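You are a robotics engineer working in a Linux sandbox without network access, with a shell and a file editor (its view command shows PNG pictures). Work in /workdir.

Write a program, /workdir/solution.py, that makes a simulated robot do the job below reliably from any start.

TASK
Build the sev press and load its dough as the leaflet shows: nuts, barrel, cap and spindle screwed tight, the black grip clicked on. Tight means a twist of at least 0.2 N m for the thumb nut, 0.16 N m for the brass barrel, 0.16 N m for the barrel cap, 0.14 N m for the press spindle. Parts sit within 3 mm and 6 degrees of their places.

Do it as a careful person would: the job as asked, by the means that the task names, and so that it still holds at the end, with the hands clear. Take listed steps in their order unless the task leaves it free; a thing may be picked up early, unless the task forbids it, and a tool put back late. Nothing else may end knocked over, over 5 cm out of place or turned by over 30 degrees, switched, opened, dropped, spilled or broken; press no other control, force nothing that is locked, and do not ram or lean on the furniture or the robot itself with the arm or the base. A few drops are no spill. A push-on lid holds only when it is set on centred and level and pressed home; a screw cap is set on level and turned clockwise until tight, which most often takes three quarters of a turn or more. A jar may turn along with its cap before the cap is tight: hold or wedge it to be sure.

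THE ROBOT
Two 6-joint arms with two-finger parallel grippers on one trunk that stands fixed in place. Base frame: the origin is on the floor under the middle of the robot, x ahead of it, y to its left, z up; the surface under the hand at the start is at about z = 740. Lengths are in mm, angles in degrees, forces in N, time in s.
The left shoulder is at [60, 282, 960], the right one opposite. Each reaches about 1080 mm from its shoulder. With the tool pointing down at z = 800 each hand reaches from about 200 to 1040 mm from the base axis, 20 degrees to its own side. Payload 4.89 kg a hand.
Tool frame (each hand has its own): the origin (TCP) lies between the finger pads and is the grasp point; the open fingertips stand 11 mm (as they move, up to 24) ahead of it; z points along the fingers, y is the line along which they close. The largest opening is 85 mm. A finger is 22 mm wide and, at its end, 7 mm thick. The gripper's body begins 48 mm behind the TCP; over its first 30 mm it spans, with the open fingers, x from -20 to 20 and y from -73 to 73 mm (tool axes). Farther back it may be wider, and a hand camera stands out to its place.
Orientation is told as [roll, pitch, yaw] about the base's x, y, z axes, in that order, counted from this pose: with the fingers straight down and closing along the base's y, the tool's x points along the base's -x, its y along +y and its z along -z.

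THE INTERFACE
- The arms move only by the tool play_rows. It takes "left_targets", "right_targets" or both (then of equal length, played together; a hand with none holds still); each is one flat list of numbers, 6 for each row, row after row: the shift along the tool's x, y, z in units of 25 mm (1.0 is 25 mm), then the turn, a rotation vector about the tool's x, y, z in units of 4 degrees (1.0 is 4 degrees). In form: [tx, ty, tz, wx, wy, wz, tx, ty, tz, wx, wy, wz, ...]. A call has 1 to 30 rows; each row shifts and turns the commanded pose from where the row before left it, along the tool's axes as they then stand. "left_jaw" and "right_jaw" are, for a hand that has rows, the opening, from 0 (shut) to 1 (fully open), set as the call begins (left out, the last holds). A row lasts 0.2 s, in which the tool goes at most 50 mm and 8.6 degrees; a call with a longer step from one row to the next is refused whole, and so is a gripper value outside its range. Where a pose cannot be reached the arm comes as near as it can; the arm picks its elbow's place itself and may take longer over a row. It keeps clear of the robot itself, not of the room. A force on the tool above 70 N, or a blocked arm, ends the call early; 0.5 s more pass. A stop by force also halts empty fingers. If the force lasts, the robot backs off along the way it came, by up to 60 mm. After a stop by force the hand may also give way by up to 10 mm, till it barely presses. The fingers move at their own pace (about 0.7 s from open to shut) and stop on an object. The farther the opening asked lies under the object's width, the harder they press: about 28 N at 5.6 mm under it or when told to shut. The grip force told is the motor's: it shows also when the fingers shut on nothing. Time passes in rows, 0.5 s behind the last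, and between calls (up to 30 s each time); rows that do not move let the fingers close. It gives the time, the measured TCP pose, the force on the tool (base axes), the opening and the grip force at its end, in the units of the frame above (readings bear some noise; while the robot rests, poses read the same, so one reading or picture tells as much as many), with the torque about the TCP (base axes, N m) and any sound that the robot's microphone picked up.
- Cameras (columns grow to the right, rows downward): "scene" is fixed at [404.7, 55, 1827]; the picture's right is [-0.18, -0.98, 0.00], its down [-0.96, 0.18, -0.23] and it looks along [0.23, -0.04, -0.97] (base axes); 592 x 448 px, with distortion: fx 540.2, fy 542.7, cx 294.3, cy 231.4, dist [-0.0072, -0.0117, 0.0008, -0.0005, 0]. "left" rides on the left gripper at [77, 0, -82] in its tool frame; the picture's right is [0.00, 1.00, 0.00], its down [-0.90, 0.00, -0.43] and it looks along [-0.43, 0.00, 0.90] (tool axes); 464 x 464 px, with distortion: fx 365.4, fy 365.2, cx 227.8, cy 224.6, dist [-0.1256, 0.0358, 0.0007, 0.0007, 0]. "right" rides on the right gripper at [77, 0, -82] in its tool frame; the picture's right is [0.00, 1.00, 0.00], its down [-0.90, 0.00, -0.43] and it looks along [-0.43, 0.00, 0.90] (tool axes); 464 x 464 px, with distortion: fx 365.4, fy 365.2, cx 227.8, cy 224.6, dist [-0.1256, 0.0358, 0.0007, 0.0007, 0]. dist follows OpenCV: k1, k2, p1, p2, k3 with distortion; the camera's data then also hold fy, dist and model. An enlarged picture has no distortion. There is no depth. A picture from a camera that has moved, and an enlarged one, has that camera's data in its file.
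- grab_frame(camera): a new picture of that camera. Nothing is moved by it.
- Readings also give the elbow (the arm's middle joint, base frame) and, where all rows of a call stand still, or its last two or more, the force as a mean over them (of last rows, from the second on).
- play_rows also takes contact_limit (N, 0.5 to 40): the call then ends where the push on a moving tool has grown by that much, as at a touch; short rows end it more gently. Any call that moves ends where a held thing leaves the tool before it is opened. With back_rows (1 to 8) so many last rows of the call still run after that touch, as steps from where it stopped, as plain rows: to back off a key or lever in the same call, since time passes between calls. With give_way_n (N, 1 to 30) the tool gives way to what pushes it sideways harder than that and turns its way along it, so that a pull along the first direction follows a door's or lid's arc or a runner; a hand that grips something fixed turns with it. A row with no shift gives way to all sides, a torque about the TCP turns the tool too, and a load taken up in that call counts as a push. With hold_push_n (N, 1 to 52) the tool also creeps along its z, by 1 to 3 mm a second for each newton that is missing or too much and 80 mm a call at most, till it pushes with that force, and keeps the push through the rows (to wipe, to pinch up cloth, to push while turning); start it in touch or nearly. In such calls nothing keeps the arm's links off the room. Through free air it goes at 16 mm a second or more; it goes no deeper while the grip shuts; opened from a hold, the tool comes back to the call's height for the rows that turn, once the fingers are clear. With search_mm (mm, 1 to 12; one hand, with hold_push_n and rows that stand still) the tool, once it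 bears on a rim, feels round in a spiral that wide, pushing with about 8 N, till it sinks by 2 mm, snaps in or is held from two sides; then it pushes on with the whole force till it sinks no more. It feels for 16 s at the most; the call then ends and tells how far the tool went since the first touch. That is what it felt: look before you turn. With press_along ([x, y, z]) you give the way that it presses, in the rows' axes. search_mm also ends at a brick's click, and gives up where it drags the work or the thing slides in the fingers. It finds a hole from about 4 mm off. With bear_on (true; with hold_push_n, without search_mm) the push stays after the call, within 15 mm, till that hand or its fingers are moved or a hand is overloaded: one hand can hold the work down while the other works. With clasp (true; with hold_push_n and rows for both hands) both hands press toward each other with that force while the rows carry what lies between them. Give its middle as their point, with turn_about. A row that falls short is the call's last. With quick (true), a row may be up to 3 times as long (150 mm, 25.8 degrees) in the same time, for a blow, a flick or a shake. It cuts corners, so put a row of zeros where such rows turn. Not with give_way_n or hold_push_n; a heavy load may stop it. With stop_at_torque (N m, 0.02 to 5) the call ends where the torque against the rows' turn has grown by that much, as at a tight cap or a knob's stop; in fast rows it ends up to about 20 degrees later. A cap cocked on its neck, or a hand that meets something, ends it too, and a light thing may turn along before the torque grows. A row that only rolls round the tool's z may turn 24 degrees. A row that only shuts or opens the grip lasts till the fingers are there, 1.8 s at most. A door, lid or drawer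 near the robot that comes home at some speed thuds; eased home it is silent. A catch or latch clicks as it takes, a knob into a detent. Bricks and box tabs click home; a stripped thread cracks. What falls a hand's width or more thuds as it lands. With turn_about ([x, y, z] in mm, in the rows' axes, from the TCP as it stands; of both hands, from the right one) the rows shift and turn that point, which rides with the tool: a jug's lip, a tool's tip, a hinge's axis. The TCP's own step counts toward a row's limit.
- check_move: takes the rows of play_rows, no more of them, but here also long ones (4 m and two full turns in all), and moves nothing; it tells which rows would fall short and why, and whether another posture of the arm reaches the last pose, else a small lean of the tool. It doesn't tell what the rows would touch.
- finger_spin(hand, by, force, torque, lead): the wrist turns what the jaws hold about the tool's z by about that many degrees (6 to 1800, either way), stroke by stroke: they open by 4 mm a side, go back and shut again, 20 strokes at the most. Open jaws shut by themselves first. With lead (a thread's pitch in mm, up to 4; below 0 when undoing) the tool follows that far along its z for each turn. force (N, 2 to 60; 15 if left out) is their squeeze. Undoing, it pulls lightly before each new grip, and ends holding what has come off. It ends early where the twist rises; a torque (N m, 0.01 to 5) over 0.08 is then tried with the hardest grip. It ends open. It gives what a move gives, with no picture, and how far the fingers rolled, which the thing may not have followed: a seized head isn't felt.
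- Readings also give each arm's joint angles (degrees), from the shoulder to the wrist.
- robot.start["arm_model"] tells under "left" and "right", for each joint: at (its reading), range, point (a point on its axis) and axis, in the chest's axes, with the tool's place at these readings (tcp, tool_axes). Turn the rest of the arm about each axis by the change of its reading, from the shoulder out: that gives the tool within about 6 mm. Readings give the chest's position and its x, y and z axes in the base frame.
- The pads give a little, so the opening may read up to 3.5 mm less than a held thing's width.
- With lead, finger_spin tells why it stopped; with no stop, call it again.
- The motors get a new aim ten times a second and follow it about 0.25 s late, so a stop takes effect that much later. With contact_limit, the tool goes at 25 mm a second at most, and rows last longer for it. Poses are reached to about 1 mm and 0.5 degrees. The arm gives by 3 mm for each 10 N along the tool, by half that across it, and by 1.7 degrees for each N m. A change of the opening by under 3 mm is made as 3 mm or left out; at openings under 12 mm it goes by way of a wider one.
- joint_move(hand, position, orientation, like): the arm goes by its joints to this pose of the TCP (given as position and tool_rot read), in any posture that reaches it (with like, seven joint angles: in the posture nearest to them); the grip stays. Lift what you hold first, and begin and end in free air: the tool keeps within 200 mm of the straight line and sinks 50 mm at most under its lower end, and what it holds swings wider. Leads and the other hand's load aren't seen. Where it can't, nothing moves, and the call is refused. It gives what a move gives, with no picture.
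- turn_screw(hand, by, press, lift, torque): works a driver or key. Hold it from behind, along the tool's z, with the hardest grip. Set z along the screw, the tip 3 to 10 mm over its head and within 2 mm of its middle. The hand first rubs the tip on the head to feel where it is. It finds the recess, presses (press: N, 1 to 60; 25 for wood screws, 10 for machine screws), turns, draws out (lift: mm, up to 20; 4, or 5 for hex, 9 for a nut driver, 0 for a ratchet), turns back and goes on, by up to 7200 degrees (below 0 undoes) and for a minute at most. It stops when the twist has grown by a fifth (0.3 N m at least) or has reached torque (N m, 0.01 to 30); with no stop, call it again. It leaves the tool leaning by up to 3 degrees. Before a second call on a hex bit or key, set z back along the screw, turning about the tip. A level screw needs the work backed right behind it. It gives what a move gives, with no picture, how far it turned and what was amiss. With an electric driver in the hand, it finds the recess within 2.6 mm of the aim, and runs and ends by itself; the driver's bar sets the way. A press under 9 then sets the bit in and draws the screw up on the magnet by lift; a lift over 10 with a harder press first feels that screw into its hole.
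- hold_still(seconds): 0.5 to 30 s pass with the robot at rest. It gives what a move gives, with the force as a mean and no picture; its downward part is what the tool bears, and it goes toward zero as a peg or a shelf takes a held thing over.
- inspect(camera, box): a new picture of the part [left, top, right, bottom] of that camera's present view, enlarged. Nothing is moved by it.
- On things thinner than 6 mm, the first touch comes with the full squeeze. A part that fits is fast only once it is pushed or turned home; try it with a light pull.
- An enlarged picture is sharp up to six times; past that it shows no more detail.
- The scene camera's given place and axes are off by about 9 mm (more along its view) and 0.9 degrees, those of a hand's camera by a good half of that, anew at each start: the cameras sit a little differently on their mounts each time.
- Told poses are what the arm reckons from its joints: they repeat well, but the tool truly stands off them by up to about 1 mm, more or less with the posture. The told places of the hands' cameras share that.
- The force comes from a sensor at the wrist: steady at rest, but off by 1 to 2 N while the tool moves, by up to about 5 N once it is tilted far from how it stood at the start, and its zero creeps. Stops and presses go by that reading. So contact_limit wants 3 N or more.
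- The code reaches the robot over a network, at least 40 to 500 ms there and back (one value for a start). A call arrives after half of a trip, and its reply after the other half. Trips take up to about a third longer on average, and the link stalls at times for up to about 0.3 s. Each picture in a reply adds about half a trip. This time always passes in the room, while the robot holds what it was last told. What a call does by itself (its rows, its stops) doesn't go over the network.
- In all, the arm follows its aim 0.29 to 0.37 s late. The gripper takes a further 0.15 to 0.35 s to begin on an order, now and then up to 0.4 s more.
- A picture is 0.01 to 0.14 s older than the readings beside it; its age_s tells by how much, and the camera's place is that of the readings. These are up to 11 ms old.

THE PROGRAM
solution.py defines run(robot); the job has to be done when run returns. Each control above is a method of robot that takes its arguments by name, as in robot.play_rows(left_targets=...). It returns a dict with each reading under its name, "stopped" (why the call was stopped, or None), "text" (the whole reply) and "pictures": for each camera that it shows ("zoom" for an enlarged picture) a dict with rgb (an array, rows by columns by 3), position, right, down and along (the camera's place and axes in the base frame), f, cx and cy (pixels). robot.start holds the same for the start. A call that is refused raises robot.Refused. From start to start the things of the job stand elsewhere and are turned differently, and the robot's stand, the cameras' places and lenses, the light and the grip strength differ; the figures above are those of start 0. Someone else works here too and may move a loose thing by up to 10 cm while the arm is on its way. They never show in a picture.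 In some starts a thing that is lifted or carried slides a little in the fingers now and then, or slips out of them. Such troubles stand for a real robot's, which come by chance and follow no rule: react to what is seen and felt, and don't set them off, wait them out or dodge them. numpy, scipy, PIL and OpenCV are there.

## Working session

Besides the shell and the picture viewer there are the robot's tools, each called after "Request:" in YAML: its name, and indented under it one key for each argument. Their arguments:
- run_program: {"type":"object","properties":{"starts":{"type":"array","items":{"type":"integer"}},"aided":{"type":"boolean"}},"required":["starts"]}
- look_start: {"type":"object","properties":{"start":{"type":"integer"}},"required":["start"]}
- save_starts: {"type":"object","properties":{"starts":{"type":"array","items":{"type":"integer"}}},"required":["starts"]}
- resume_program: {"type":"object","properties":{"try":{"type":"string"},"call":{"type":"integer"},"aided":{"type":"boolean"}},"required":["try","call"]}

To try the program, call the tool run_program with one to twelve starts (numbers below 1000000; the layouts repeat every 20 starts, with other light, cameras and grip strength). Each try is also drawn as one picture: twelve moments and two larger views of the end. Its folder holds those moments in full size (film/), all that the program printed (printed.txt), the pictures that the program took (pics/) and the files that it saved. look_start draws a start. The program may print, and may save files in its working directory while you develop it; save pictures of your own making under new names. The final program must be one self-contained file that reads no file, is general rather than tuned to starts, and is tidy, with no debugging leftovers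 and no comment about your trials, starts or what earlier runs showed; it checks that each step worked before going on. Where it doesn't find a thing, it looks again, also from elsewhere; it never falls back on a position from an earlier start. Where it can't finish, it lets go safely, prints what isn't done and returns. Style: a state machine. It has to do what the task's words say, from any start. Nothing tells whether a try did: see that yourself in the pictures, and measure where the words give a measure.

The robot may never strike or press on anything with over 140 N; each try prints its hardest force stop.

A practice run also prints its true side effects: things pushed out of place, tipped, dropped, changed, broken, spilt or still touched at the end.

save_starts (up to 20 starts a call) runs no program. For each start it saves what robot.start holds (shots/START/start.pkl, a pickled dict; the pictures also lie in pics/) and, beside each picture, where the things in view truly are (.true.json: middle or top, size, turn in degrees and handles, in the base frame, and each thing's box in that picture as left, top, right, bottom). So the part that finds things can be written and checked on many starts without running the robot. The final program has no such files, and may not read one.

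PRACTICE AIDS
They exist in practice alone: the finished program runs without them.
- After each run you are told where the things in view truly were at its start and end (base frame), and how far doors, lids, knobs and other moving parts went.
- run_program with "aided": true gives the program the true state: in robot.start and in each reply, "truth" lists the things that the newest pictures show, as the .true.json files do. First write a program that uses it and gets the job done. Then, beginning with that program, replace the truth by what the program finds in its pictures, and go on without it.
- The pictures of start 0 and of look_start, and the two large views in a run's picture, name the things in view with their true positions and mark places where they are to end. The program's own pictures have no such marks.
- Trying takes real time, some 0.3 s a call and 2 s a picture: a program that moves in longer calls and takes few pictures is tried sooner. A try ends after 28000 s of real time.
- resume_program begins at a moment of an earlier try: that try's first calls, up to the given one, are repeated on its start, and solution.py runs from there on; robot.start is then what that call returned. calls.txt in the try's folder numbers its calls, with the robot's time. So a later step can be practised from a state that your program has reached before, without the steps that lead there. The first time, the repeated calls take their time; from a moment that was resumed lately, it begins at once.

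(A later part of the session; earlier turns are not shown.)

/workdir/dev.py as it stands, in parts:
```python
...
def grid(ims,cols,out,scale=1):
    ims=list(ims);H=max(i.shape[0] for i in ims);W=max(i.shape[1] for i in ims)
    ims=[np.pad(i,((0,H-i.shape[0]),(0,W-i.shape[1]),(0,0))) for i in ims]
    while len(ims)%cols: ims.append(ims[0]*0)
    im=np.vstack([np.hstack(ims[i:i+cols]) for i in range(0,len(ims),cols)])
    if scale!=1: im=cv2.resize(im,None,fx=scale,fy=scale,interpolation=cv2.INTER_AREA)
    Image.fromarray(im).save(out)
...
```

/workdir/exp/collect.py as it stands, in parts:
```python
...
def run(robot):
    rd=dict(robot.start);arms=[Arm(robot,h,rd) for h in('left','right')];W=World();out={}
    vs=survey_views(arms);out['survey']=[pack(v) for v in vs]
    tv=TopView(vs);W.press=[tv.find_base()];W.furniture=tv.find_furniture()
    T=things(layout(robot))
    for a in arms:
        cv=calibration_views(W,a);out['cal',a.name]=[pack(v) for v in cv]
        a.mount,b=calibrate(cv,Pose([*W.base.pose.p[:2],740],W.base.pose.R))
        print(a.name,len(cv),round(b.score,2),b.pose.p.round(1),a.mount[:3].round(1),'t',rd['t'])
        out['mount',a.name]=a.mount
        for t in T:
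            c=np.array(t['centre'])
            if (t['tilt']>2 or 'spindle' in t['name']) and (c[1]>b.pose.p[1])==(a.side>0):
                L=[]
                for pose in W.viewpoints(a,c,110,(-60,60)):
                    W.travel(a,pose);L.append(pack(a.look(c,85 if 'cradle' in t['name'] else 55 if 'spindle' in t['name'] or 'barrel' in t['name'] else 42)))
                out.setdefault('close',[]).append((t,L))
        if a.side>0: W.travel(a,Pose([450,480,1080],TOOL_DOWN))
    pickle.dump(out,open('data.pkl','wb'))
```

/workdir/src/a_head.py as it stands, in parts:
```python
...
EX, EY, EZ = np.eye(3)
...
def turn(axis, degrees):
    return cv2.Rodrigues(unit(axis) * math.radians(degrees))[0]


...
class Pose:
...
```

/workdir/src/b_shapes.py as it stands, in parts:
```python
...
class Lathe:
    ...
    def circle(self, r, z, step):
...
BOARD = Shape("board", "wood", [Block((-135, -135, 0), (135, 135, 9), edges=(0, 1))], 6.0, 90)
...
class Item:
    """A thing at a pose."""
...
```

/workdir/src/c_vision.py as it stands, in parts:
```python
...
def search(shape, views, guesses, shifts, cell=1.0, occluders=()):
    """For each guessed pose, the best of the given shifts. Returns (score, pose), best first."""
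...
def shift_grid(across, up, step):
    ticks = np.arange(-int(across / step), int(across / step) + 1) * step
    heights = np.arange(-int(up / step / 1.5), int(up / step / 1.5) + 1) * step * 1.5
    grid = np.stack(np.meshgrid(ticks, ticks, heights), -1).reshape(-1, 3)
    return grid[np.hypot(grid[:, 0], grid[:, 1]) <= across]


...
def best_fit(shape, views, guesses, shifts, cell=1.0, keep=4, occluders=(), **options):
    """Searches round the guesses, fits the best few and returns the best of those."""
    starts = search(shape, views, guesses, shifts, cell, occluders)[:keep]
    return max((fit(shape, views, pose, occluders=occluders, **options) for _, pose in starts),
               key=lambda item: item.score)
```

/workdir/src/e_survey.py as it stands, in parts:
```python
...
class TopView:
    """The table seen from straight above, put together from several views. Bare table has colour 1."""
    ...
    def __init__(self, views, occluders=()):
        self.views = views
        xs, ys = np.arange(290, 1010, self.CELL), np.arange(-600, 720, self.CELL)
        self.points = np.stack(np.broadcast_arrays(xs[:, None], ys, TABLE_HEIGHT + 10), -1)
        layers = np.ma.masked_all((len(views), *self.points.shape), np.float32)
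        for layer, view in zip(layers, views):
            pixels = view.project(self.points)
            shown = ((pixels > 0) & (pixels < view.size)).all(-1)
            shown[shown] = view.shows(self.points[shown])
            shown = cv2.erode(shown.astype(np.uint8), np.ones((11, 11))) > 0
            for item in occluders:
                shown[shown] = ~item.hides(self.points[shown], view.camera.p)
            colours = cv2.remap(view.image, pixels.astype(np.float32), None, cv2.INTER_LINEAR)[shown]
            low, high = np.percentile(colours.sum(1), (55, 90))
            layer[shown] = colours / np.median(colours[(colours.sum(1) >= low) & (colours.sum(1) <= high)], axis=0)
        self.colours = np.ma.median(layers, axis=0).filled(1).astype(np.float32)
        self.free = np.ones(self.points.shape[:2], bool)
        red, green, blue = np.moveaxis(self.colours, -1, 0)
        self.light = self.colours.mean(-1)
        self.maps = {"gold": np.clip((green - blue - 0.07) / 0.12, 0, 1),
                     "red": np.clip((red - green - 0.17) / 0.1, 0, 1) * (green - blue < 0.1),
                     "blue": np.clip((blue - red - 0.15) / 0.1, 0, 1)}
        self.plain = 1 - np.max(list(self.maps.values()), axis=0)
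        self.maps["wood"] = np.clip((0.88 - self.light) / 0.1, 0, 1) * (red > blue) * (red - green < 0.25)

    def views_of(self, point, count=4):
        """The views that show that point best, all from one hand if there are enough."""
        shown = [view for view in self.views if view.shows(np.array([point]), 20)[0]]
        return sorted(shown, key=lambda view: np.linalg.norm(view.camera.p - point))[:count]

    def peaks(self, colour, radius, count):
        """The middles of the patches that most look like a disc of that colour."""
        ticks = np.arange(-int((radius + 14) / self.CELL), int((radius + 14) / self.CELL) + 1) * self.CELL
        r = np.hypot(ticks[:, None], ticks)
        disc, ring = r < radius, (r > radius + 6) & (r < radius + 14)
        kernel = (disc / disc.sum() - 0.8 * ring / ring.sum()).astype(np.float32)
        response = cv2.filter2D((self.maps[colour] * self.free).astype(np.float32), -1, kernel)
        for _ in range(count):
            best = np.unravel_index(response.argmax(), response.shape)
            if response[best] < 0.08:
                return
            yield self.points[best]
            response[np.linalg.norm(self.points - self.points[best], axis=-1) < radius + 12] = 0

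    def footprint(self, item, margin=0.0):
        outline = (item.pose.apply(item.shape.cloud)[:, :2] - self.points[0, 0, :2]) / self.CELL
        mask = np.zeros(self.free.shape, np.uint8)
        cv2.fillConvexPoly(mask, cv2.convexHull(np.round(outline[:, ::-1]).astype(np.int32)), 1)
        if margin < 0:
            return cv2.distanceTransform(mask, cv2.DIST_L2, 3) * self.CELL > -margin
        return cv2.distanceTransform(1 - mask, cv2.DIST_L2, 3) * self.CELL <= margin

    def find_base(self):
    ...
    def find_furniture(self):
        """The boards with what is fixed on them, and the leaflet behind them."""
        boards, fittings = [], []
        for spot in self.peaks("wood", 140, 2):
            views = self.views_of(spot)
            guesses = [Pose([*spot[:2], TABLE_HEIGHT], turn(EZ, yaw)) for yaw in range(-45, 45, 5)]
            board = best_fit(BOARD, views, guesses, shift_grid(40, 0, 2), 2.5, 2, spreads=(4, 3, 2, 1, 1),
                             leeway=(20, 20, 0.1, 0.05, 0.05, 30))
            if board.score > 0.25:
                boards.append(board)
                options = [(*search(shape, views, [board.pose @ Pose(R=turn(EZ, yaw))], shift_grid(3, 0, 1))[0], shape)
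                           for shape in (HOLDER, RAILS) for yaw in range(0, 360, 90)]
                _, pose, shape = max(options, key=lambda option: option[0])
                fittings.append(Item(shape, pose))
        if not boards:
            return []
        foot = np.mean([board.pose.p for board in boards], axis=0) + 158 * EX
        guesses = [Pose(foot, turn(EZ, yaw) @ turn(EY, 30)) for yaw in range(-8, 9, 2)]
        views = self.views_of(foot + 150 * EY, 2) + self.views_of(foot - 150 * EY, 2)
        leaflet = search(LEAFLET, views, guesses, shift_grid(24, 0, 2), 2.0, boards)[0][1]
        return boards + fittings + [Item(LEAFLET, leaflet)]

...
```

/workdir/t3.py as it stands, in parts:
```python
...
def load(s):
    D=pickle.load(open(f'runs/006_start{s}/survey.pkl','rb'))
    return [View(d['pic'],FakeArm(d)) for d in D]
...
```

```bash
cd /workdir && cat dev.py t3.py t5.py t7.py t8.py mock0.py last.sh mont.py exp/common.py; cat exp/e4.py; head -40 survey.txt
```

```text
import os,pickle,glob,json,time
for f in sorted(glob.glob('/workdir/src/[a-h]_*.py')): exec(compile(open(f).read(),f,'exec'))
from PIL import Image
class FakeArm:
    def __init__(s,d,mount=None,opening=85): s.name=d['h'];s.pose=Pose(d['p'],d['R']);s.opening=opening;s.mount=np.zeros(6) if mount is None else mount
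def overlay(v,items,z=1,occ=()):
    im=cv2.resize((np.sqrt(v.rgb/255.)*255).astype(np.uint8),None,fx=z,fy=z,interpolation=cv2.INTER_CUBIC)
    for it in items:
        P,uv,n=v.outline(it.shape,it.pose,occ)
        if not len(P): continue
        off,st=v.nearest_edges(uv,n,1.5)
        for u,o,s in zip(uv,off,st):
            cv2.circle(im,tuple(np.round(((u+.5)*z-.5)*16).astype(int)),14,(0,255,0) if abs(o)<1.3 and s>.4 else (255,0,255),-1,cv2.LINE_AA,4)
    return im
def grid(ims,cols,out,scale=1):
    ims=list(ims);H=max(i.shape[0] for i in ims);W=max(i.shape[1] for i in ims)
    ims=[np.pad(i,((0,H-i.shape[0]),(0,W-i.shape[1]),(0,0))) for i in ims]
    while len(ims)%cols: ims.append(ims[0]*0)
    im=np.vstack([np.hstack(ims[i:i+cols]) for i in range(0,len(ims),cols)])
    if scale!=1: im=cv2.resize(im,None,fx=scale,fy=scale,interpolation=cv2.INTER_AREA)
    Image.fromarray(im).save(out)
NAMES={'press base':BASE,'catch dish':DISH,'leg sleeve':SLEEVE,'three-armed cradle':CRADLE,'steel die':DIE,'dough roll':DOUGH,'white piston':PISTON,'thumb nut':NUT,'brass barrel':BARREL,'barrel cap':CAP,'press spindle':SPINDLE,'black hand grip':GRIP}
def truth(s):
    T={}
    for c in ['scene','left','right']:
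        for t in json.load(open(f'/workdir/shots/{s%20}/pics/000_{c}.true.json'))['things']: T[(t['name'],tuple(t['centre']))]=t
    return list(T.values())
class FakeRobot:
    def __init__(s,n=0): s.start=pickle.load(open(f'/workdir/shots/{n}/start.pkl','rb'))
exec(open('dev.py').read())
def load(s):
    D=pickle.load(open(f'runs/006_start{s}/survey.pkl','rb'))
    return [View(d['pic'],FakeArm(d)) for d in D]
def ortho(vs,z,cell=1.):
    xs=np.arange(1050,300,-cell);ys=np.arange(650,-520,-cell)
    P=np.stack(np.broadcast_arrays(xs[:,None],ys[None],z),-1)
    best=np.full(P.shape[:2],1e9);im=np.zeros(P.shape,np.uint8)
    for v in vs:
        uv=v.project(P).astype(np.float32);ok=(uv>2).all(-1)&(uv[...,0]<461)&(uv[...,1]<400)
        ok&=~((uv[...,1]>270)&(abs(uv[...,0]-230)>95))
        d=np.where(ok,np.linalg.norm(P[...,:2]-v.camera.p[:2],axis=-1),1e9)
        w=cv2.remap(v.rgb,uv,None,cv2.INTER_LINEAR);m=d<best;im[m]=w[m];best[m]=d[m]
    return im
if __name__=='__main__':
  ims=[]
  for s in (4,6):
    im=ortho(load(s),749.)
    for x in range(400,1001,100): cv2.putText(im,str(x),(0,1050-x+4),0,.4,(0,0,255));im[1050-x,::6]=(0,0,255)
    for y in range(-500,601,100): cv2.putText(im,str(y),(650-y-10,745),0,.4,(0,0,255));im[::6,650-y]=(0,0,255)
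    ims.append(im)
  grid(ims,1,'v/a.png')
exec(open('t3.py').read().split("if __name__")[0])
def calibrated(s):
    vs=load(s);T=truth(s);b=[t for t in T if t['name']=='press base'][0]
    B=Pose([*b['centre'][:2],740],turn(EZ,b['yaw']))
    for h in('left','right'):
        w=[v for v in vs if v.hand==h and v.shows(B.p[None],10)[0]]
        best=None
        for t in range(8):
            m=np.r_[np.random.RandomState(t).randn(3)*4*(t>0),0,0,0]
            it=fit(BASE,w,B,(6,4,3,2,1,1,.7,.5),leeway=(.5,.5,.5,.1,.1,1),mount=m)
            if best is None or it.score>best[0]: best=(it.score,m)
        for v in vs:
            if v.hand==h: v.camera=v.told.nudged(best[1])
        print(s,h,round(best[0],2),best[1][:3].round(1))
    return vs
import os
if not os.path.exists('cams.pkl'):
    pickle.dump({s:[(v.camera.p,v.camera.R) for v in calibrated(s)] for s in range(12)},open('cams.pkl','wb'))
def views(s):
    vs=load(s)
    for v,(p,R) in zip(vs,pickle.load(open('cams.pkl','rb'))[s]): v.camera=Pose(p,R)
    return vs
exec(open('t5.py').read())
import sys
LOOSE=[DISH,SLEEVE,SLEEVE,SLEEVE,CRADLE,NUT,NUT,NUT,DIE,BARREL,DOUGH,PISTON,CAP,SPINDLE,GRIP]
def true_middle(t):
    c=np.array(t['centre'])
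    return c-turn(EZ,t['yaw'])@[0,15,0] if 'cradle' in t['name'] else c
def report(s,parts,brief=True):
    out=[]
    for t in truth(s):
        sh=NAMES.get(t['name'])
        if sh in(None,BASE): continue
        c=[p for p in parts if p.shape is sh]
        if not c: out.append(f'{sh.name} MISSING');continue
        p=min(c,key=lambda p:np.linalg.norm(p.middle-true_middle(t)));e=np.linalg.norm(p.middle-true_middle(t))
        dt=min(abs(p.pose.tilt-t['tilt']),abs(180-p.pose.tilt-t['tilt']) if sh in(SLEEVE,DOUGH,PISTON) else 999)
        out.append(f"{sh.name.split()[-1]} {p.score:.2f}"+(f" [e{e:.0f} t{p.pose.tilt:.0f}/{t['tilt']}]" if e>5 or dt>6 else ''))
    print('   ',' '.join(out))
if __name__=='__main__':
  ims=[]
  for s in map(int,sys.argv[1:]):
    vs=views(s);t=time.time()
    tv=TopView(vs);t1=time.time();base=tv.find_base();F=tv.find_furniture();tv.set_aside(F);H=tv.find_cloths();tv.free&=~tv.footprint(base,3);t2=time.time()
    im=(np.clip(tv.colours*150,0,255)).astype(np.uint8);im[~tv.free]//=2
    im2=np.dstack([tv.maps['pale'],np.maximum(tv.maps['gold'],tv.maps['red']*.5),tv.maps['black']])*255*tv.free[...,None]
    parts=tv.find_parts(LOOSE)
    b=[t for t in truth(s) if t['name']=='press base'][0]
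    print(s,'t',round(t1-t,1),round(t2-t1,1),round(time.time()-t2,1),'base',round(base.score,2),(base.middle-b['centre']).round(),round(wrap(bearing(base.pose.R[:,0])-b['yaw'],120)),[(f.shape.name[-5:],f.pose.p[:2].round().tolist(),round(bearing(f.pose.R[:,0])),round(f.score,2)) for f in F])
    report(s,parts)
    for p in parts+F:
        for c in cv2.findContours(tv.footprint(p).astype(np.uint8),0,1)[0]: cv2.polylines(im,[c],1,(0,255,0))
    ims+=[im[::-1,::-1],im2.astype(np.uint8)[::-1,::-1]]
  grid(ims,2,'v/a.png')
exec(open('t5.py').read())
for s in range(12):
    vs=load(s);tv=TopView(vs);base=tv.find_base();F=tv.find_furniture()
    b=[t for t in truth(s) if t['name']=='press base'][0]
    W=World();W.press=[base];W.furniture=F
    r=FakeRobot(s);n=[]
    for h in('left','right'):
        a=Arm(r,h,dict(r.start));P=[]
        W.travel=lambda a,p,o:P.append(p);a.look=lambda *x:0
        calibration_views(W,a);n.append(len(P))
    print(s,round(base.score,2),(base.middle-b['centre']).round(),round(wrap(bearing(base.pose.R[:,0])-b['yaw'],120)),[(f.shape.name[-5:],f.pose.p[:2].round().tolist(),round(bearing(f.pose.R[:,0]))) for f in F],n)
# kinematic mock: catches crashes and refused rows before a real try
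import numpy as np,pickle,runpy,sys
from scipy.spatial.transform import Rotation as Rot
R0=np.diag([-1.,1,-1])
class Refused(Exception): pass
class M:
    Refused=Refused
    def __init__(s,n):
        s.start=pickle.load(open(f'/workdir/shots/{n}/start.pkl','rb'));s.r={k:v for k,v in s.start.items()};s.r.update(stopped=None,text='',truth=[]);s.t=0
    def rep(s):
        s.r['t']=round(s.t,1)
        for h in('left','right'): s.r[h+'_mean force']=[0,0,0]
        return dict(s.r)
    def play_rows(s,**k):
        for h in('left','right'):
            if h+'_targets' not in k: continue
            rows=np.array(k[h+'_targets']).reshape(-1,6)*([25]*3+[4]*3);assert 1<=len(rows)<=30
            p=np.array(s.r[h+'_position'],float);R=Rot.from_euler('xyz',s.r[h+'_tool_rot'],degrees=True).as_matrix()@R0
            q=3 if k.get('quick') else 1
            for w in rows:
                roll=not np.any(w[:5])
                if np.linalg.norm(w[:3])>50*q or np.linalg.norm(w[3:])>max(8.6*q,24*roll): raise Refused(str(w))
                p=p+R@w[:3];R=R@Rot.from_rotvec(w[3:],degrees=True).as_matrix()
            s.r[h+'_position']=p.round(1).tolist();s.r[h+'_tool_rot']=Rot.from_matrix(R@R0).as_euler('xyz',degrees=True).round(1).tolist()
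            if h+'_jaw' in k: assert 0<=k[h+'_jaw']<=1;s.r[h+'_gripper_width']=85*k[h+'_jaw']
        s.t+=.9+.2*len(rows);return s.rep()
    def hold_still(s,seconds): s.t+=seconds+.3;return s.rep()
    def grab_frame(s,camera): return s.rep()
    def inspect(s,camera,box): return dict(s.rep(),pictures={'zoom':s.start['pictures'][camera]})
m=M(int(sys.argv[1]));runpy.run_path('solution.py')['run'](m);print('mock time',m.t)
#!/bin/bash
# last.sh DIR|'' : tidy print of a run
d=${1:-$(ls -d /workdir/runs/* | tail -1)}
sed 's/stopped in row//; s/; the commanded.*//; s/the force on the tool changed by as much as was asked/touch/; s/(right hand)//; s/(left hand)//' $d/printed.txt | cut -c1-${2:-215}
import sys,glob
from PIL import Image, ImageDraw
def mont(files,out,cols=3,w=None):
    ims=[Image.open(f).convert('RGB') for f in files]
    if w: ims=[i.resize((w,int(i.height*w/i.width)),Image.LANCZOS) for i in ims]
    W=max(i.width for i in ims);H=max(i.height for i in ims)
    rows=(len(ims)+cols-1)//cols
    o=Image.new('RGB',(W*cols,H*rows))
    for k,(i,f) in enumerate(zip(ims,files)):
        o.paste(i,(W*(k%cols),H*(k//cols))); ImageDraw.Draw(o).text((W*(k%cols)+3,H*(k//cols)+3),f.split('/')[-1],fill=(255,255,0))
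    o.save(out)
if __name__=='__main__':
    out=sys.argv[1];cols=int(sys.argv[2]);w=int(sys.argv[3]) or None
    mont(sys.argv[4:],out,cols,w)

# ---- experiment helpers
import pickle
class X:
    def __init__(s,robot):
        import pickle
        s.robot=robot
        s.rd=dict(robot.start)
        if 'arm_model' not in robot.start or 'left' not in robot.start.get('pictures',{}):
            st=pickle.load(open('/workdir/shots/0/start.pkl','rb'))
            for k in ('arm_model','pictures','chest position'): robot.start[k]=st[k]
        s.L=Arm(robot,'left',s.rd);s.R=Arm(robot,'right',s.rd)
    def say(s,a,tag):
        r=s.rd;h=a.name
        print(f"{tag}: t{r['t']} p{r[h+'_position']} r{r[h+'_tool_rot']} F{r[h+'_ft_force']} T{r[h+'_ft_torque']} w{r[h+'_gripper_width']} g{r[h+'_gripper_force']} stop={r['stopped']}", r.pop('heard',''))
    def text(s): print('   TEXT',s.rd['text'][:700].replace('\n',' | '))
    def truth(s):
        T={}
        for c in ('scene',):
            for t in s.robot.grab_frame(camera=c)['truth']: T[t['name'],tuple(t['centre'])]=t
        return list(T.values())
    def show(s,name,near=None):
        for t in s.truth():
            if name in t['name']: print('   TRUE',t['name'],t['centre'],t.get('yaw'),t.get('tilt'),t.get('foot_top_z'))
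    def over(s,a,p,yaw,z=930,opening=None):
        q=a.pose
        P=[]
        if q.p[2]<z-1: P+=a.line(q,Pose([q.p[0],q.p[1],z],q.R))
        P+=a.line(P[-1] if P else q,Pose([p[0],p[1],z],tool_rotation(yaw)))
        a.follow(P,opening)
    def pick(s,a,p,tipz,width,yaw,squeeze=None,slack=14):
        s.over(a,p,yaw,opening=min(85,width+slack))
        g=Pose([p[0],p[1],tipz+fingertip_lead(width)],tool_rotation(yaw))
        a.move(g.moved([0,0,15]));a.move(g,shift=8);a.settle(g)
        a.set_jaws(width-8 if squeeze is None else width-squeeze);s.say(a,'gripped')
        a.move(g.moved([0,0,20]),shift=10)
        return g
    def lower(s,a,p,z,yaw,above=8,limit=4):
        s.over(a,p,yaw)
        g=Pose([p[0],p[1],z+above],tool_rotation(yaw))
        a.move(g.moved([0,0,10]));a.move(g,shift=5);a.settle(g);s.say(a,'above')
def things(n):
    import json
    T={}
    for c in ['scene','left','right']:
        for t in json.load(open(f'/workdir/shots/{n%20}/pics/000_{c}.true.json'))['things']: T[(t['name'],tuple(t['centre']))]=t
    return list(T.values())
def layout(robot):
    for n in range(20):
        st=pickle.load(open(f'/workdir/shots/{n}/start.pkl','rb'))
        if np.linalg.norm(np.array(st['left_position'])-robot.start['left_position'])<3: return n
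def profile(x,a,tag,fast,width,lead,top=0.55):
    z0=a.pose.p[2];done=0;first=True
    while done<fast-1:
        d=min(329,fast-done);n=math.ceil(d/23.5)
        if not first: a.play([np.zeros(6),[0,0,a.pose.p[2]-(z0-lead*done/360),0,0,0]]+[[0,0,0,0,0,-(165+a.posture(a.pose).spin*-1)/14]]*14,width+10)
        st=a.play([np.zeros(6)]+[[0,0,0,0,0,d/n]]*n,0,hold_push_n=3,stop_at_torque=0.25);x.say(a,tag+' roll');done+=d;first=False
        if st: break
    if a.posture(a.pose).spin<40:
        a.play([np.zeros(6)]+[[0,0,0,0,0,-(165-a.posture(a.pose).spin)/14]]*14,width+10);a.set_jaws(0)
    x.say(a,'start');y0=a.posture(a.pose).spin
    step=12
    for i in range(32):
        a.play([[0,0,lead*step/720,0,0,step/2]]*2);T=a.reading('ft_torque')[2]
        print(tag,round(done+y0-a.posture(a.pose).spin,1),T,a.opening,a.reading('ft_force')[2],x.rd.pop('heard',''))
        if T>0.1: step=4
        if T>top: break
    a.feel();x.say(a,'rest')
    for i in range(6):
        a.play([[0,0,0,0,0,-2]]);print(tag,'undo',round(done+y0-a.posture(a.pose).spin,1),a.reading('ft_torque')[2],a.opening)
def run(robot):
    x=X(robot);L,R=x.L,x.R
    B=Pose([639,84,740.],turn(EZ,-104));studs=[B.apply(s) for s in STUDS]
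    for k,(t,off) in enumerate((([522,305],2.2),([545,228],0))):
        s=studs[k]+[off,0,0]
        g=x.pick(L,t,749+4.5,25.8,0)
        sw=L.posture(Pose([s[0],s[1],840],tool_rotation(0))).angles[0]
        x.over(L,s,sw+165,z=880);G=Pose([s[0],s[1],g.p[2]+59+4],tool_rotation(sw+165));L.move(G);L.settle(G);x.say(L,'above')
        L.move(L.pose.moved([0,0,-10]),shift=1,contact_limit=4);x.say(L,'nut down')
        if k==0:
            L.play([np.zeros(6)]*2,hold_push_n=5,search_mm=3.5);x.say(L,'search');print(x.rd['text'][-300:])
        G=L.pose
        L.move(G.moved([0,0,3]),shift=.5,contact_limit=4);x.say(L,'pull')
        L.move(G.moved([0,0,-1]),shift=1,contact_limit=4);x.say(L,'down again')
        if k==0:
            L.play([[0,0,0,0,0,23.5]]*14,0,hold_push_n=3,stop_at_torque=0.25);x.say(L,'roll')
            G=L.pose;L.move(G.moved([0,0,3]),shift=.5,contact_limit=4);x.say(L,'pull')
        else: profile(x,L,'nut',1620,25.8,1.25)
        L.set_jaws(40);L.move(L.pose.moved([0,0,70]));x.show('nut')
    L.move(Pose([450,480,1080],tool_rotation(0)))
    g=x.pick(R,[742,-213],749+38,49.4,0)
    sw=R.posture(Pose([639,84,880],tool_rotation(0))).angles[0]
    x.over(R,B.p,sw+165,z=900);G=Pose([639,84,g.p[2]+(814-749)],tool_rotation(sw+165));R.move(G);R.settle(G)
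    R.move(R.pose.moved([0,0,-20]),shift=2,contact_limit=4);x.say(R,'barrel down')
    profile(x,R,'barrel',640,49.4,3,0.7)
    R.set_jaws(62);R.move(R.pose.moved([0,0,70]));x.show('brass');x.show('base')
== 0 [670.7, 286.4, 1022.1] [519.9, -209.2, 1081.0] [ 404.7   55.  1827. ]
   press base [744.0, 36.0, 774.0] [160.0, 160.0, 68.0] -112.0 0 [740.0, 808.0] 
   catch dish [752.0, 244.0, 761.0] [74.0, 74.0, 24.0] 102.0 0 [749.0, 773.0] 
   leg sleeve [673.0, 207.0, 770.0] [18.0, 18.0, 42.0] -170.0 0 [749.0, 791.0] 
   leg sleeve [630.0, 314.0, 770.0] [18.0, 18.0, 42.0] 122.0 0 [749.0, 791.0] 
   leg sleeve [666.0, 318.0, 770.0] [18.0, 18.0, 42.0] 6.0 0 [749.0, 791.0] 
   three-armed cradle [806.0, 393.0, 763.0] [129.0, 115.0, 14.0] -150.0 10 [741.0, 784.0] 
   steel die [635.0, -145.0, 755.0] [49.0, 49.0, 12.0] -90.0 0 [749.0, 761.0] 
   dough roll [721.0, -237.0, 768.0] [39.0, 39.0, 38.0] 71.0 0 [749.0, 787.0] 
   white piston [725.0, -145.0, 760.0] [41.0, 41.0, 22.0] -90.0 0 [749.0, 771.0] 
   thumb nut [625.0, 190.0, 756.0] [26.0, 26.0, 15.0] -90.0 0 [749.0, 764.0] 
   thumb nut [625.0, 250.0, 756.0] [26.0, 26.0, 15.0] -90.0 0 [749.0, 764.0] 
   thumb nut [581.0, 402.0, 752.0] [26.0, 26.0, 15.0] 87.0 90 [735.0, 769.0] 
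   brass barrel [818.0, -330.0, 782.0] [64.0, 64.0, 66.0] -13.0 0 [749.0, 814.0] 
   barrel cap [640.0, -215.0, 759.0] [58.0, 58.0, 20.0] -172.0 0 [749.0, 769.0] 
   press spindle [842.0, -136.0, 760.0] [26.0, 26.0, 68.0] -86.0 79 [741.0, 779.0] 
   black hand grip [628.0, -291.0, 762.0] [56.0, 56.0, 26.0] 83.0 0 [749.0, 775.0] 
== 1 [605.6, 318.6, 1019.6] [611.6, -190.7, 1090.3] [ 461.6  -21.4 1794. ]
   press base [753.0, 146.0, 774.0] [160.0, 160.0, 68.0] -88.0 0 [740.0, 808.0] 
   catch dish [815.0, 310.0, 761.0] [74.0, 74.0, 24.0] -90.0 0 [749.0, 773.0] 
   leg sleeve [683.0, 310.0, 770.0] [18.0, 18.0, 42.0] 170.0 0 [749.0, 791.0] 
   leg sleeve [720.0, 323.0, 770.0] [18.0, 18.0, 42.0] 148.0 0 [749.0, 791.0] 
   leg sleeve [847.0, 374.0, 770.0] [18.0, 18.0, 42.0] -102.0 0 [749.0, 791.0] 
   three-armed cradle [691.0, 516.0, 756.0] [129.0, 115.0, 14.0] -12.0 0 [749.0, 763.0] 
   steel die [611.0, -56.0, 755.0] [49.0, 49.0, 12.0] -47.0 0 [749.0, 761.0] 
   dough roll [747.0, -254.0, 768.0] [39.0, 39.0, 38.0] 178.0 0 [749.0, 787.0] 
   white piston [725.0, -45.0, 760.0] [41.0, 41.0, 22.0] -90.0 0 [749.0, 771.0] 
   thumb nut [613.0, 246.0, 752.0] [26.0, 26.0, 15.0] 4.0 90 [735.0, 769.0] 
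   thumb nut [625.0, 350.0, 756.0] [26.0, 26.0, 15.0] -90.0 0 [749.0, 764.0] 
   thumb nut [625.0, 410.0, 756.0] [26.0, 26.0, 15.0] -90.0 0 [749.0, 764.0] 
   brass barrel [875.0, -158.0, 780.0] [64.0, 64.0, 66.0] -134.0 16 [736.0, 824.0] 
   barrel cap [651.0, -148.0, 759.0] [58.0, 58.0, 20.0] 88.0 0 [749.0, 769.0] 
   press spindle [854.0, -31.0, 759.0] [26.0, 26.0, 68.0] -21.0 80 [738.0, 781.0] 
   black hand grip [460.0, -164.0, 753.0] [56.0, 56.0, 26.0] 49.0 0 [740.0, 766.0] 
== 2 [654.3, 336.7, 1053.9] [550.1, -104.0, 1043.4] [ 290.1  261.2 1789.2]
   press base [638.0, 153.0, 774.0] [160.0, 160.0, 68.0] -87.0 0 [740.0, 808.0] 
   catch dish [692.0, 313.0, 761.0] [74.0, 74.0, 24.0] 34.0 0 [749.0, 773.0] 
   leg sleeve [587.0, 284.0, 770.0] [18.0, 18.0, 42.0] -89.0 0 [749.0, 791.0] 
   leg sleeve [558.0, 456.0, 770.0] [18.0, 18.0, 42.0] 138.0 0 [749.0, 791.0] 
   leg sleeve [614.0, 436.0, 770.0] [18.0, 18.0, 42.0] 21.0 0 [749.0, 791.0] 
```

View /workdir/start0/pics/000_scene.png

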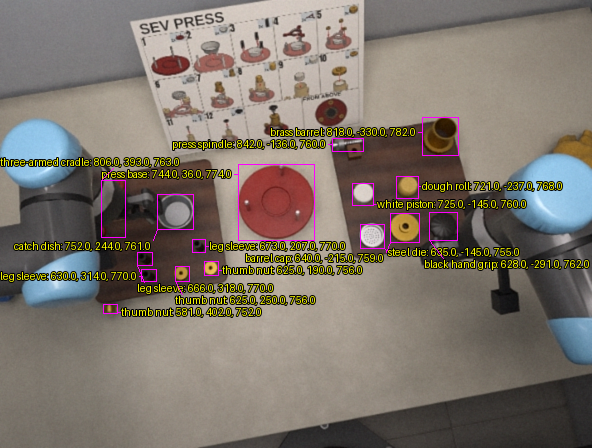

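```bash
cd /workdir && python - <<'E'
import re
s=open('src/e_survey.py').read()
s=s.replace("""            yield self.points[best]
""","""            if self.views_of(self.points[best]):
                yield self.points[best]
""")
s=s.replace("""        if margin < 0:
            return cv2.distanceTransform(mask, cv2.DIST_L2, 3) * self.CELL > -margin
        return cv2.distanceTransform(1 - mask, cv2.DIST_L2, 3) * self.CELL <= margin
""","""        if margin < 0:
            return cv2.distanceTransform(mask, cv2.DIST_L2, 3) > -margin / self.CELL
        return cv2.distanceTransform(1 - mask, cv2.DIST_L2, 3) <= margin / self.CELL
""")
open('src/e_survey.py','w').write(s)
E
time python t8.py
```

```text
0 0.82 [-1. -3.  3.] 0 [('board', [731.0, -238.0], 0), ('older', [730.0, -238.0], 0), ('aflet', [871.0, -252.0], 0)] [5, 5]
1 0.73 [3. 6. 5.] -1 [('board', [732.0, 404.0], 0), ('rails', [735.0, 404.0], 0), ('aflet', [878.0, 424.0], 0)] [5, 4]
2 0.79 [ 1. -6. -5.] 0 [('board', [630.0, 385.0], 0), ('board', [628.0, -137.0], 0), ('rails', [629.0, 385.0], 0), ('older', [628.0, -136.0], 0), ('aflet', [785.0, 134.0], 4)] [5, 5]
3 0.73 [-5. -6. -2.] 0 [('board', [680.0, -139.0], 0), ('board', [636.0, 390.0], 0), ('older', [681.0, -138.0], 0), ('rails', [639.0, 390.0], 0), ('aflet', [826.0, 144.0], 4)] [5, 5]
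4 0.72 [-6. -2. -4.] 2 [('board', [628.0, 345.0], 0), ('board', [634.0, -183.0], -1), ('rails', [628.0, 344.0], 0), ('older', [637.0, -183.0], -1), ('aflet', [791.0, 73.0], 0)] [5, 5]
5 0.7 [ 3.  2. -9.] 0 [('board', [684.0, 348.0], 0), ('rails', [684.0, 348.0], 0), ('aflet', [824.0, 362.0], 0)] [5, 5]
6 0.84 [ 4.  4. -7.] 1 [('board', [731.0, 397.0], 0), ('rails', [731.0, 394.0], 0), ('aflet', [871.0, 385.0], 0)] [5, 5]
7 0.79 [10. -2. -9.] 1 [('board', [630.0, -182.0], 0), ('older', [630.0, -181.0], 0), ('aflet', [772.0, -198.0], 0)] [5, 5]
8 0.83 [-5.  0.  8.] 1 [('board', [656.0, 293.0], 4), ('older', [656.0, 290.0], -86), ('aflet', [812.0, 279.0], 4)] [5, 5]
9 0.7 [ 3. -2. -8.] 1 [('board', [682.0, 344.0], 0), ('board', [676.0, -177.0], 0), ('rails', [682.0, 344.0], 0), ('older', [677.0, -177.0], 0), ('aflet', [839.0, 70.0], -2)] [5, 5]
10 0.71 [-2. -5. -4.] 0 [('board', [727.0, 342.0], 0), ('board', [685.0, -620.0], -25), ('rails', [727.0, 342.0], 0), ('rails', [688.0, -620.0], -25), ('aflet', [870.0, -119.0], 0)] [5, 5]
11 0.79 [-0.  3. -2.] -1 [('board', [730.0, 347.0], 0), ('rails', [729.0, 347.0], 0), ('aflet', [870.0, 345.0], 0)] [5, 5]
real	0m35.954s
user	0m33.971s
sys	0m2.515s
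```

```bash
cd /workdir && cat > t9.py <<'E'
exec(open('t5.py').read())
ims=[]
for s in (0,5,8,10):
    vs=load(s);tv=TopView(vs)
    im=(np.clip(tv.colours*150,0,255)).astype(np.uint8)
    m=(np.repeat(tv.maps['wood'][...,None],3,2)*255).astype(np.uint8)
    for p in tv.peaks('wood',140,3):
        cv2.circle(m,(int((p[1]+600)/2),int((p[0]-290)/2)),5,(255,0,0),-1)
    ims+=[im[::-1,::-1],m[::-1,::-1]]
grid(ims,2,'v/a.png')
E
python t9.py
```

```text
(no output)
```

View /workdir/v/a.png

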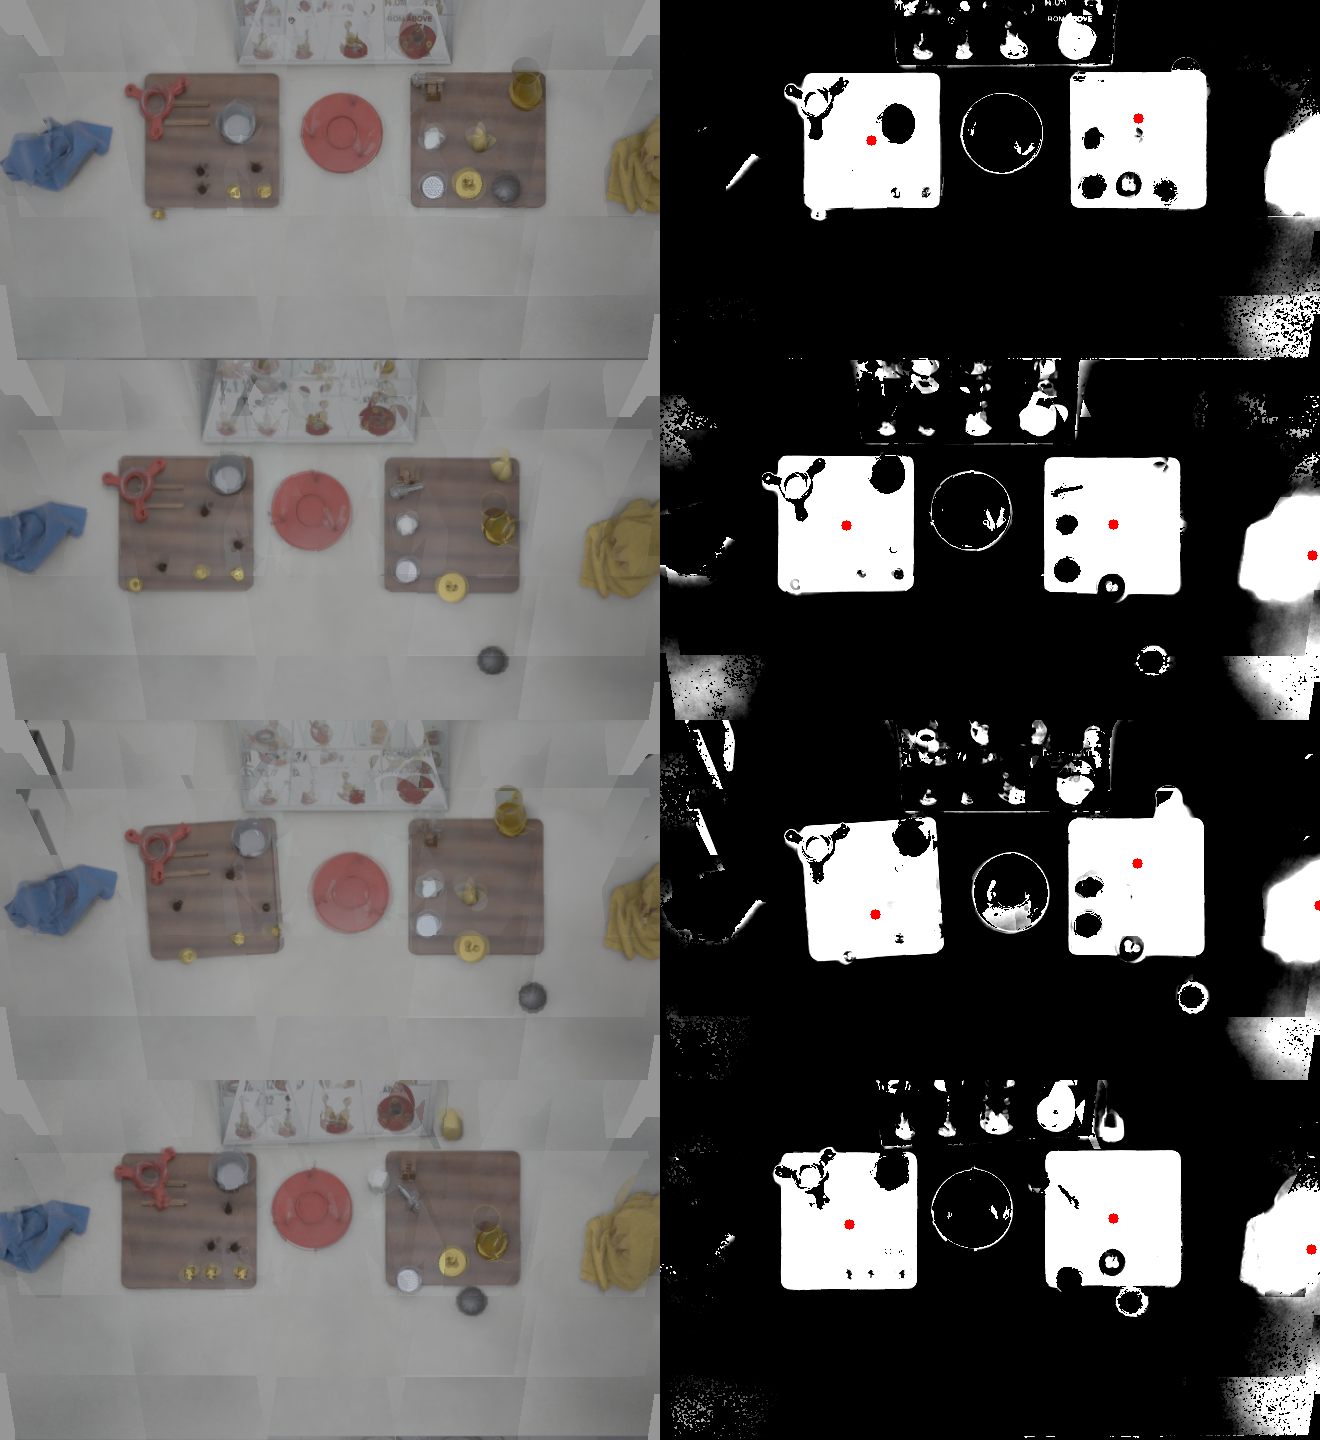

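```bash
cd /workdir && python - <<'E'
s=open('src/e_survey.py').read()
s=s.replace("""        self.maps["wood"] = np.clip((0.88 - self.light) / 0.1, 0, 1) * (red > blue) * (red - green < 0.25)
""","""        self.maps["wood"] = np.clip((0.88 - self.light) / 0.1, 0, 1) * (red > blue) * self.plain
""")
old=s[s.index("    def peaks("):s.index("    def footprint(")]
new='''    def peaks(self, colour, radius, count, corners=False):
        """The middles of the patches that most look like a disc, or a square, of that colour."""
        reach = int((radius + 14) * (1.3 if corners else 1) / self.CELL)
        x, y = np.mgrid[-reach:reach + 1, -reach:reach + 1] * self.CELL
        sizes = [np.hypot(x, y)]
        if corners:
            sizes = [np.maximum(abs(x * c + y * s), abs(y * c - x * s)) for c, s, _ in map(heading, range(-20, 21, 5))]
        response = 0
        for size in sizes:
            patch, ring = size < radius, (size > radius + 6) & (size < radius + 14)
            kernel = (patch / patch.sum() - 0.8 * ring / ring.sum()).astype(np.float32)
            response = np.maximum(response, cv2.filter2D((self.maps[colour] * self.free).astype(np.float32), -1,
                                                         kernel, borderType=cv2.BORDER_CONSTANT))
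        for _ in range(count):
            best = np.unravel_index(response.argmax(), response.shape)
            if response[best] < 0.08:
                return
            if self.views_of(self.points[best]):
                yield self.points[best]
            apart = 2 * radius if corners else radius + 12
            response[np.linalg.norm(self.points - self.points[best], axis=-1) < apart] = 0

'''
s=s.replace(old,new)
s=s.replace("""self.peaks("wood", 140, 2):""","""self.peaks("wood", 133, 2, corners=True):""")
s=s.replace("""for yaw in range(-45, 45, 5)]
            board = best_fit(BOARD, views, guesses, shift_grid(40, 0, 2), 2.5, 2,""","""for yaw in range(-20, 21, 2)]
            board = best_fit(BOARD, views, guesses, shift_grid(20, 0, 2), 2.5, 2,""")
s=s.replace("""                options = [(*search(shape, views, [board.pose @ Pose(R=turn(EZ, yaw))], shift_grid(3, 0, 1))[0], shape)
                           for shape in (HOLDER, RAILS) for yaw in range(0, 360, 90)]
                _, pose, shape = max(options, key=lambda option: option[0])
                fittings.append(Item(shape, pose))
""","""                options = [(*search(shape, views, [board.pose], shift_grid(3, 0, 1))[0], shape)
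                           for shape in (HOLDER, RAILS)]
                _, pose, shape = max(options, key=lambda option: option[0])
                fittings.append(Item(shape, pose))
""")
open('src/e_survey.py','w').write(s)
E
time python t8.py
```

```text
0 0.82 [-1. -3.  3.] 0 [('board', [729.0, 295.0], 0), ('board', [729.0, -238.0], 0), ('rails', [729.0, 295.0], 0), ('older', [730.0, -238.0], 0), ('aflet', [885.0, 23.0], 0)] [5, 5]
1 0.73 [3. 6. 5.] -1 [('board', [732.0, 404.0], 0), ('board', [724.0, -138.0], 0), ('rails', [735.0, 404.0], 0), ('older', [724.0, -137.0], 0), ('aflet', [902.0, 149.0], 0)] [5, 4]
2 0.79 [ 1. -6. -5.] 0 [('board', [628.0, -137.0], 0), ('board', [629.0, 383.0], 1), ('older', [628.0, -136.0], 0), ('rails', [629.0, 384.0], 1), ('aflet', [785.0, 135.0], 4)] [5, 5]
3 0.73 [-5. -6. -2.] 0 [('board', [680.0, -139.0], 0), ('board', [678.0, 390.0], 0), ('older', [681.0, -138.0], 0), ('rails', [679.0, 391.0], 0), ('aflet', [837.0, 140.0], 6)] [5, 5]
4 0.72 [-6. -2. -4.] 2 [('board', [628.0, 345.0], 0), ('board', [634.0, -183.0], -1), ('rails', [628.0, 344.0], 0), ('older', [637.0, -183.0], -1), ('aflet', [791.0, 73.0], 0)] [5, 5]
5 0.7 [ 3.  2. -9.] 0 [('board', [684.0, 348.0], 0), ('board', [679.0, -186.0], 0), ('rails', [684.0, 348.0], 0), ('older', [679.0, -186.0], 0), ('aflet', [849.0, 91.0], 0)] [5, 5]
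6 0.84 [ 4.  4. -7.] 1 [('board', [731.0, 397.0], 0), ('board', [731.0, -133.0], 0), ('rails', [731.0, 394.0], 0), ('older', [731.0, -131.0], 0), ('aflet', [889.0, 134.0], 0)] [5, 5]
7 0.79 [10. -2. -9.] 1 [('board', [630.0, -182.0], 0), ('board', [640.0, 337.0], 0), ('older', [630.0, -181.0], 0), ('rails', [642.0, 339.0], 0), ('aflet', [791.0, 89.0], 2)] [5, 5]
8 0.83 [-5.  0.  8.] 1 [('board', [675.0, -234.0], 0), ('board', [672.0, 294.0], 4), ('older', [675.0, -234.0], 0), ('rails', [672.0, 293.0], 4), ('aflet', [832.0, 42.0], 0)] [5, 5]
9 0.7 [ 3. -2. -8.] 1 [('board', [682.0, 344.0], 0), ('board', [676.0, -177.0], 0), ('rails', [682.0, 344.0], 0), ('older', [677.0, -177.0], 0), ('aflet', [839.0, 70.0], -2)] [5, 5]
10 0.71 [-2. -5. -4.] 0 [('board', [734.0, -187.0], 0), ('board', [727.0, 342.0], 0), ('older', [734.0, -187.0], 0), ('rails', [727.0, 342.0], 0), ('aflet', [890.0, 55.0], 2)] [5, 5]
11 0.79 [-0.  3. -2.] -1 [('board', [730.0, 346.0], 0), ('board', [730.0, -188.0], 0), ('rails', [729.0, 346.0], 0), ('older', [730.0, -188.0], 0), ('aflet', [884.0, 73.0], 0)] [5, 5]
real	0m44.396s
user	0m39.102s
sys	0m2.902s
```

```bash
cd /workdir && sed -i "s/if (t\['tilt'\]>2 or 'spindle' in t\['name'\]) and/if (t['tilt']>2 or 'spindle' in t['name'] or 'die' in t['name'] or t is [u for u in T if 'nut' in u['name']][0]) and/" exp/collect.py && cat src/[a-h]_*.py exp/collect.py > solution.py && python -c "
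import runpy;runpy.run_path('solution.py')"
```

```text
(no output)
```

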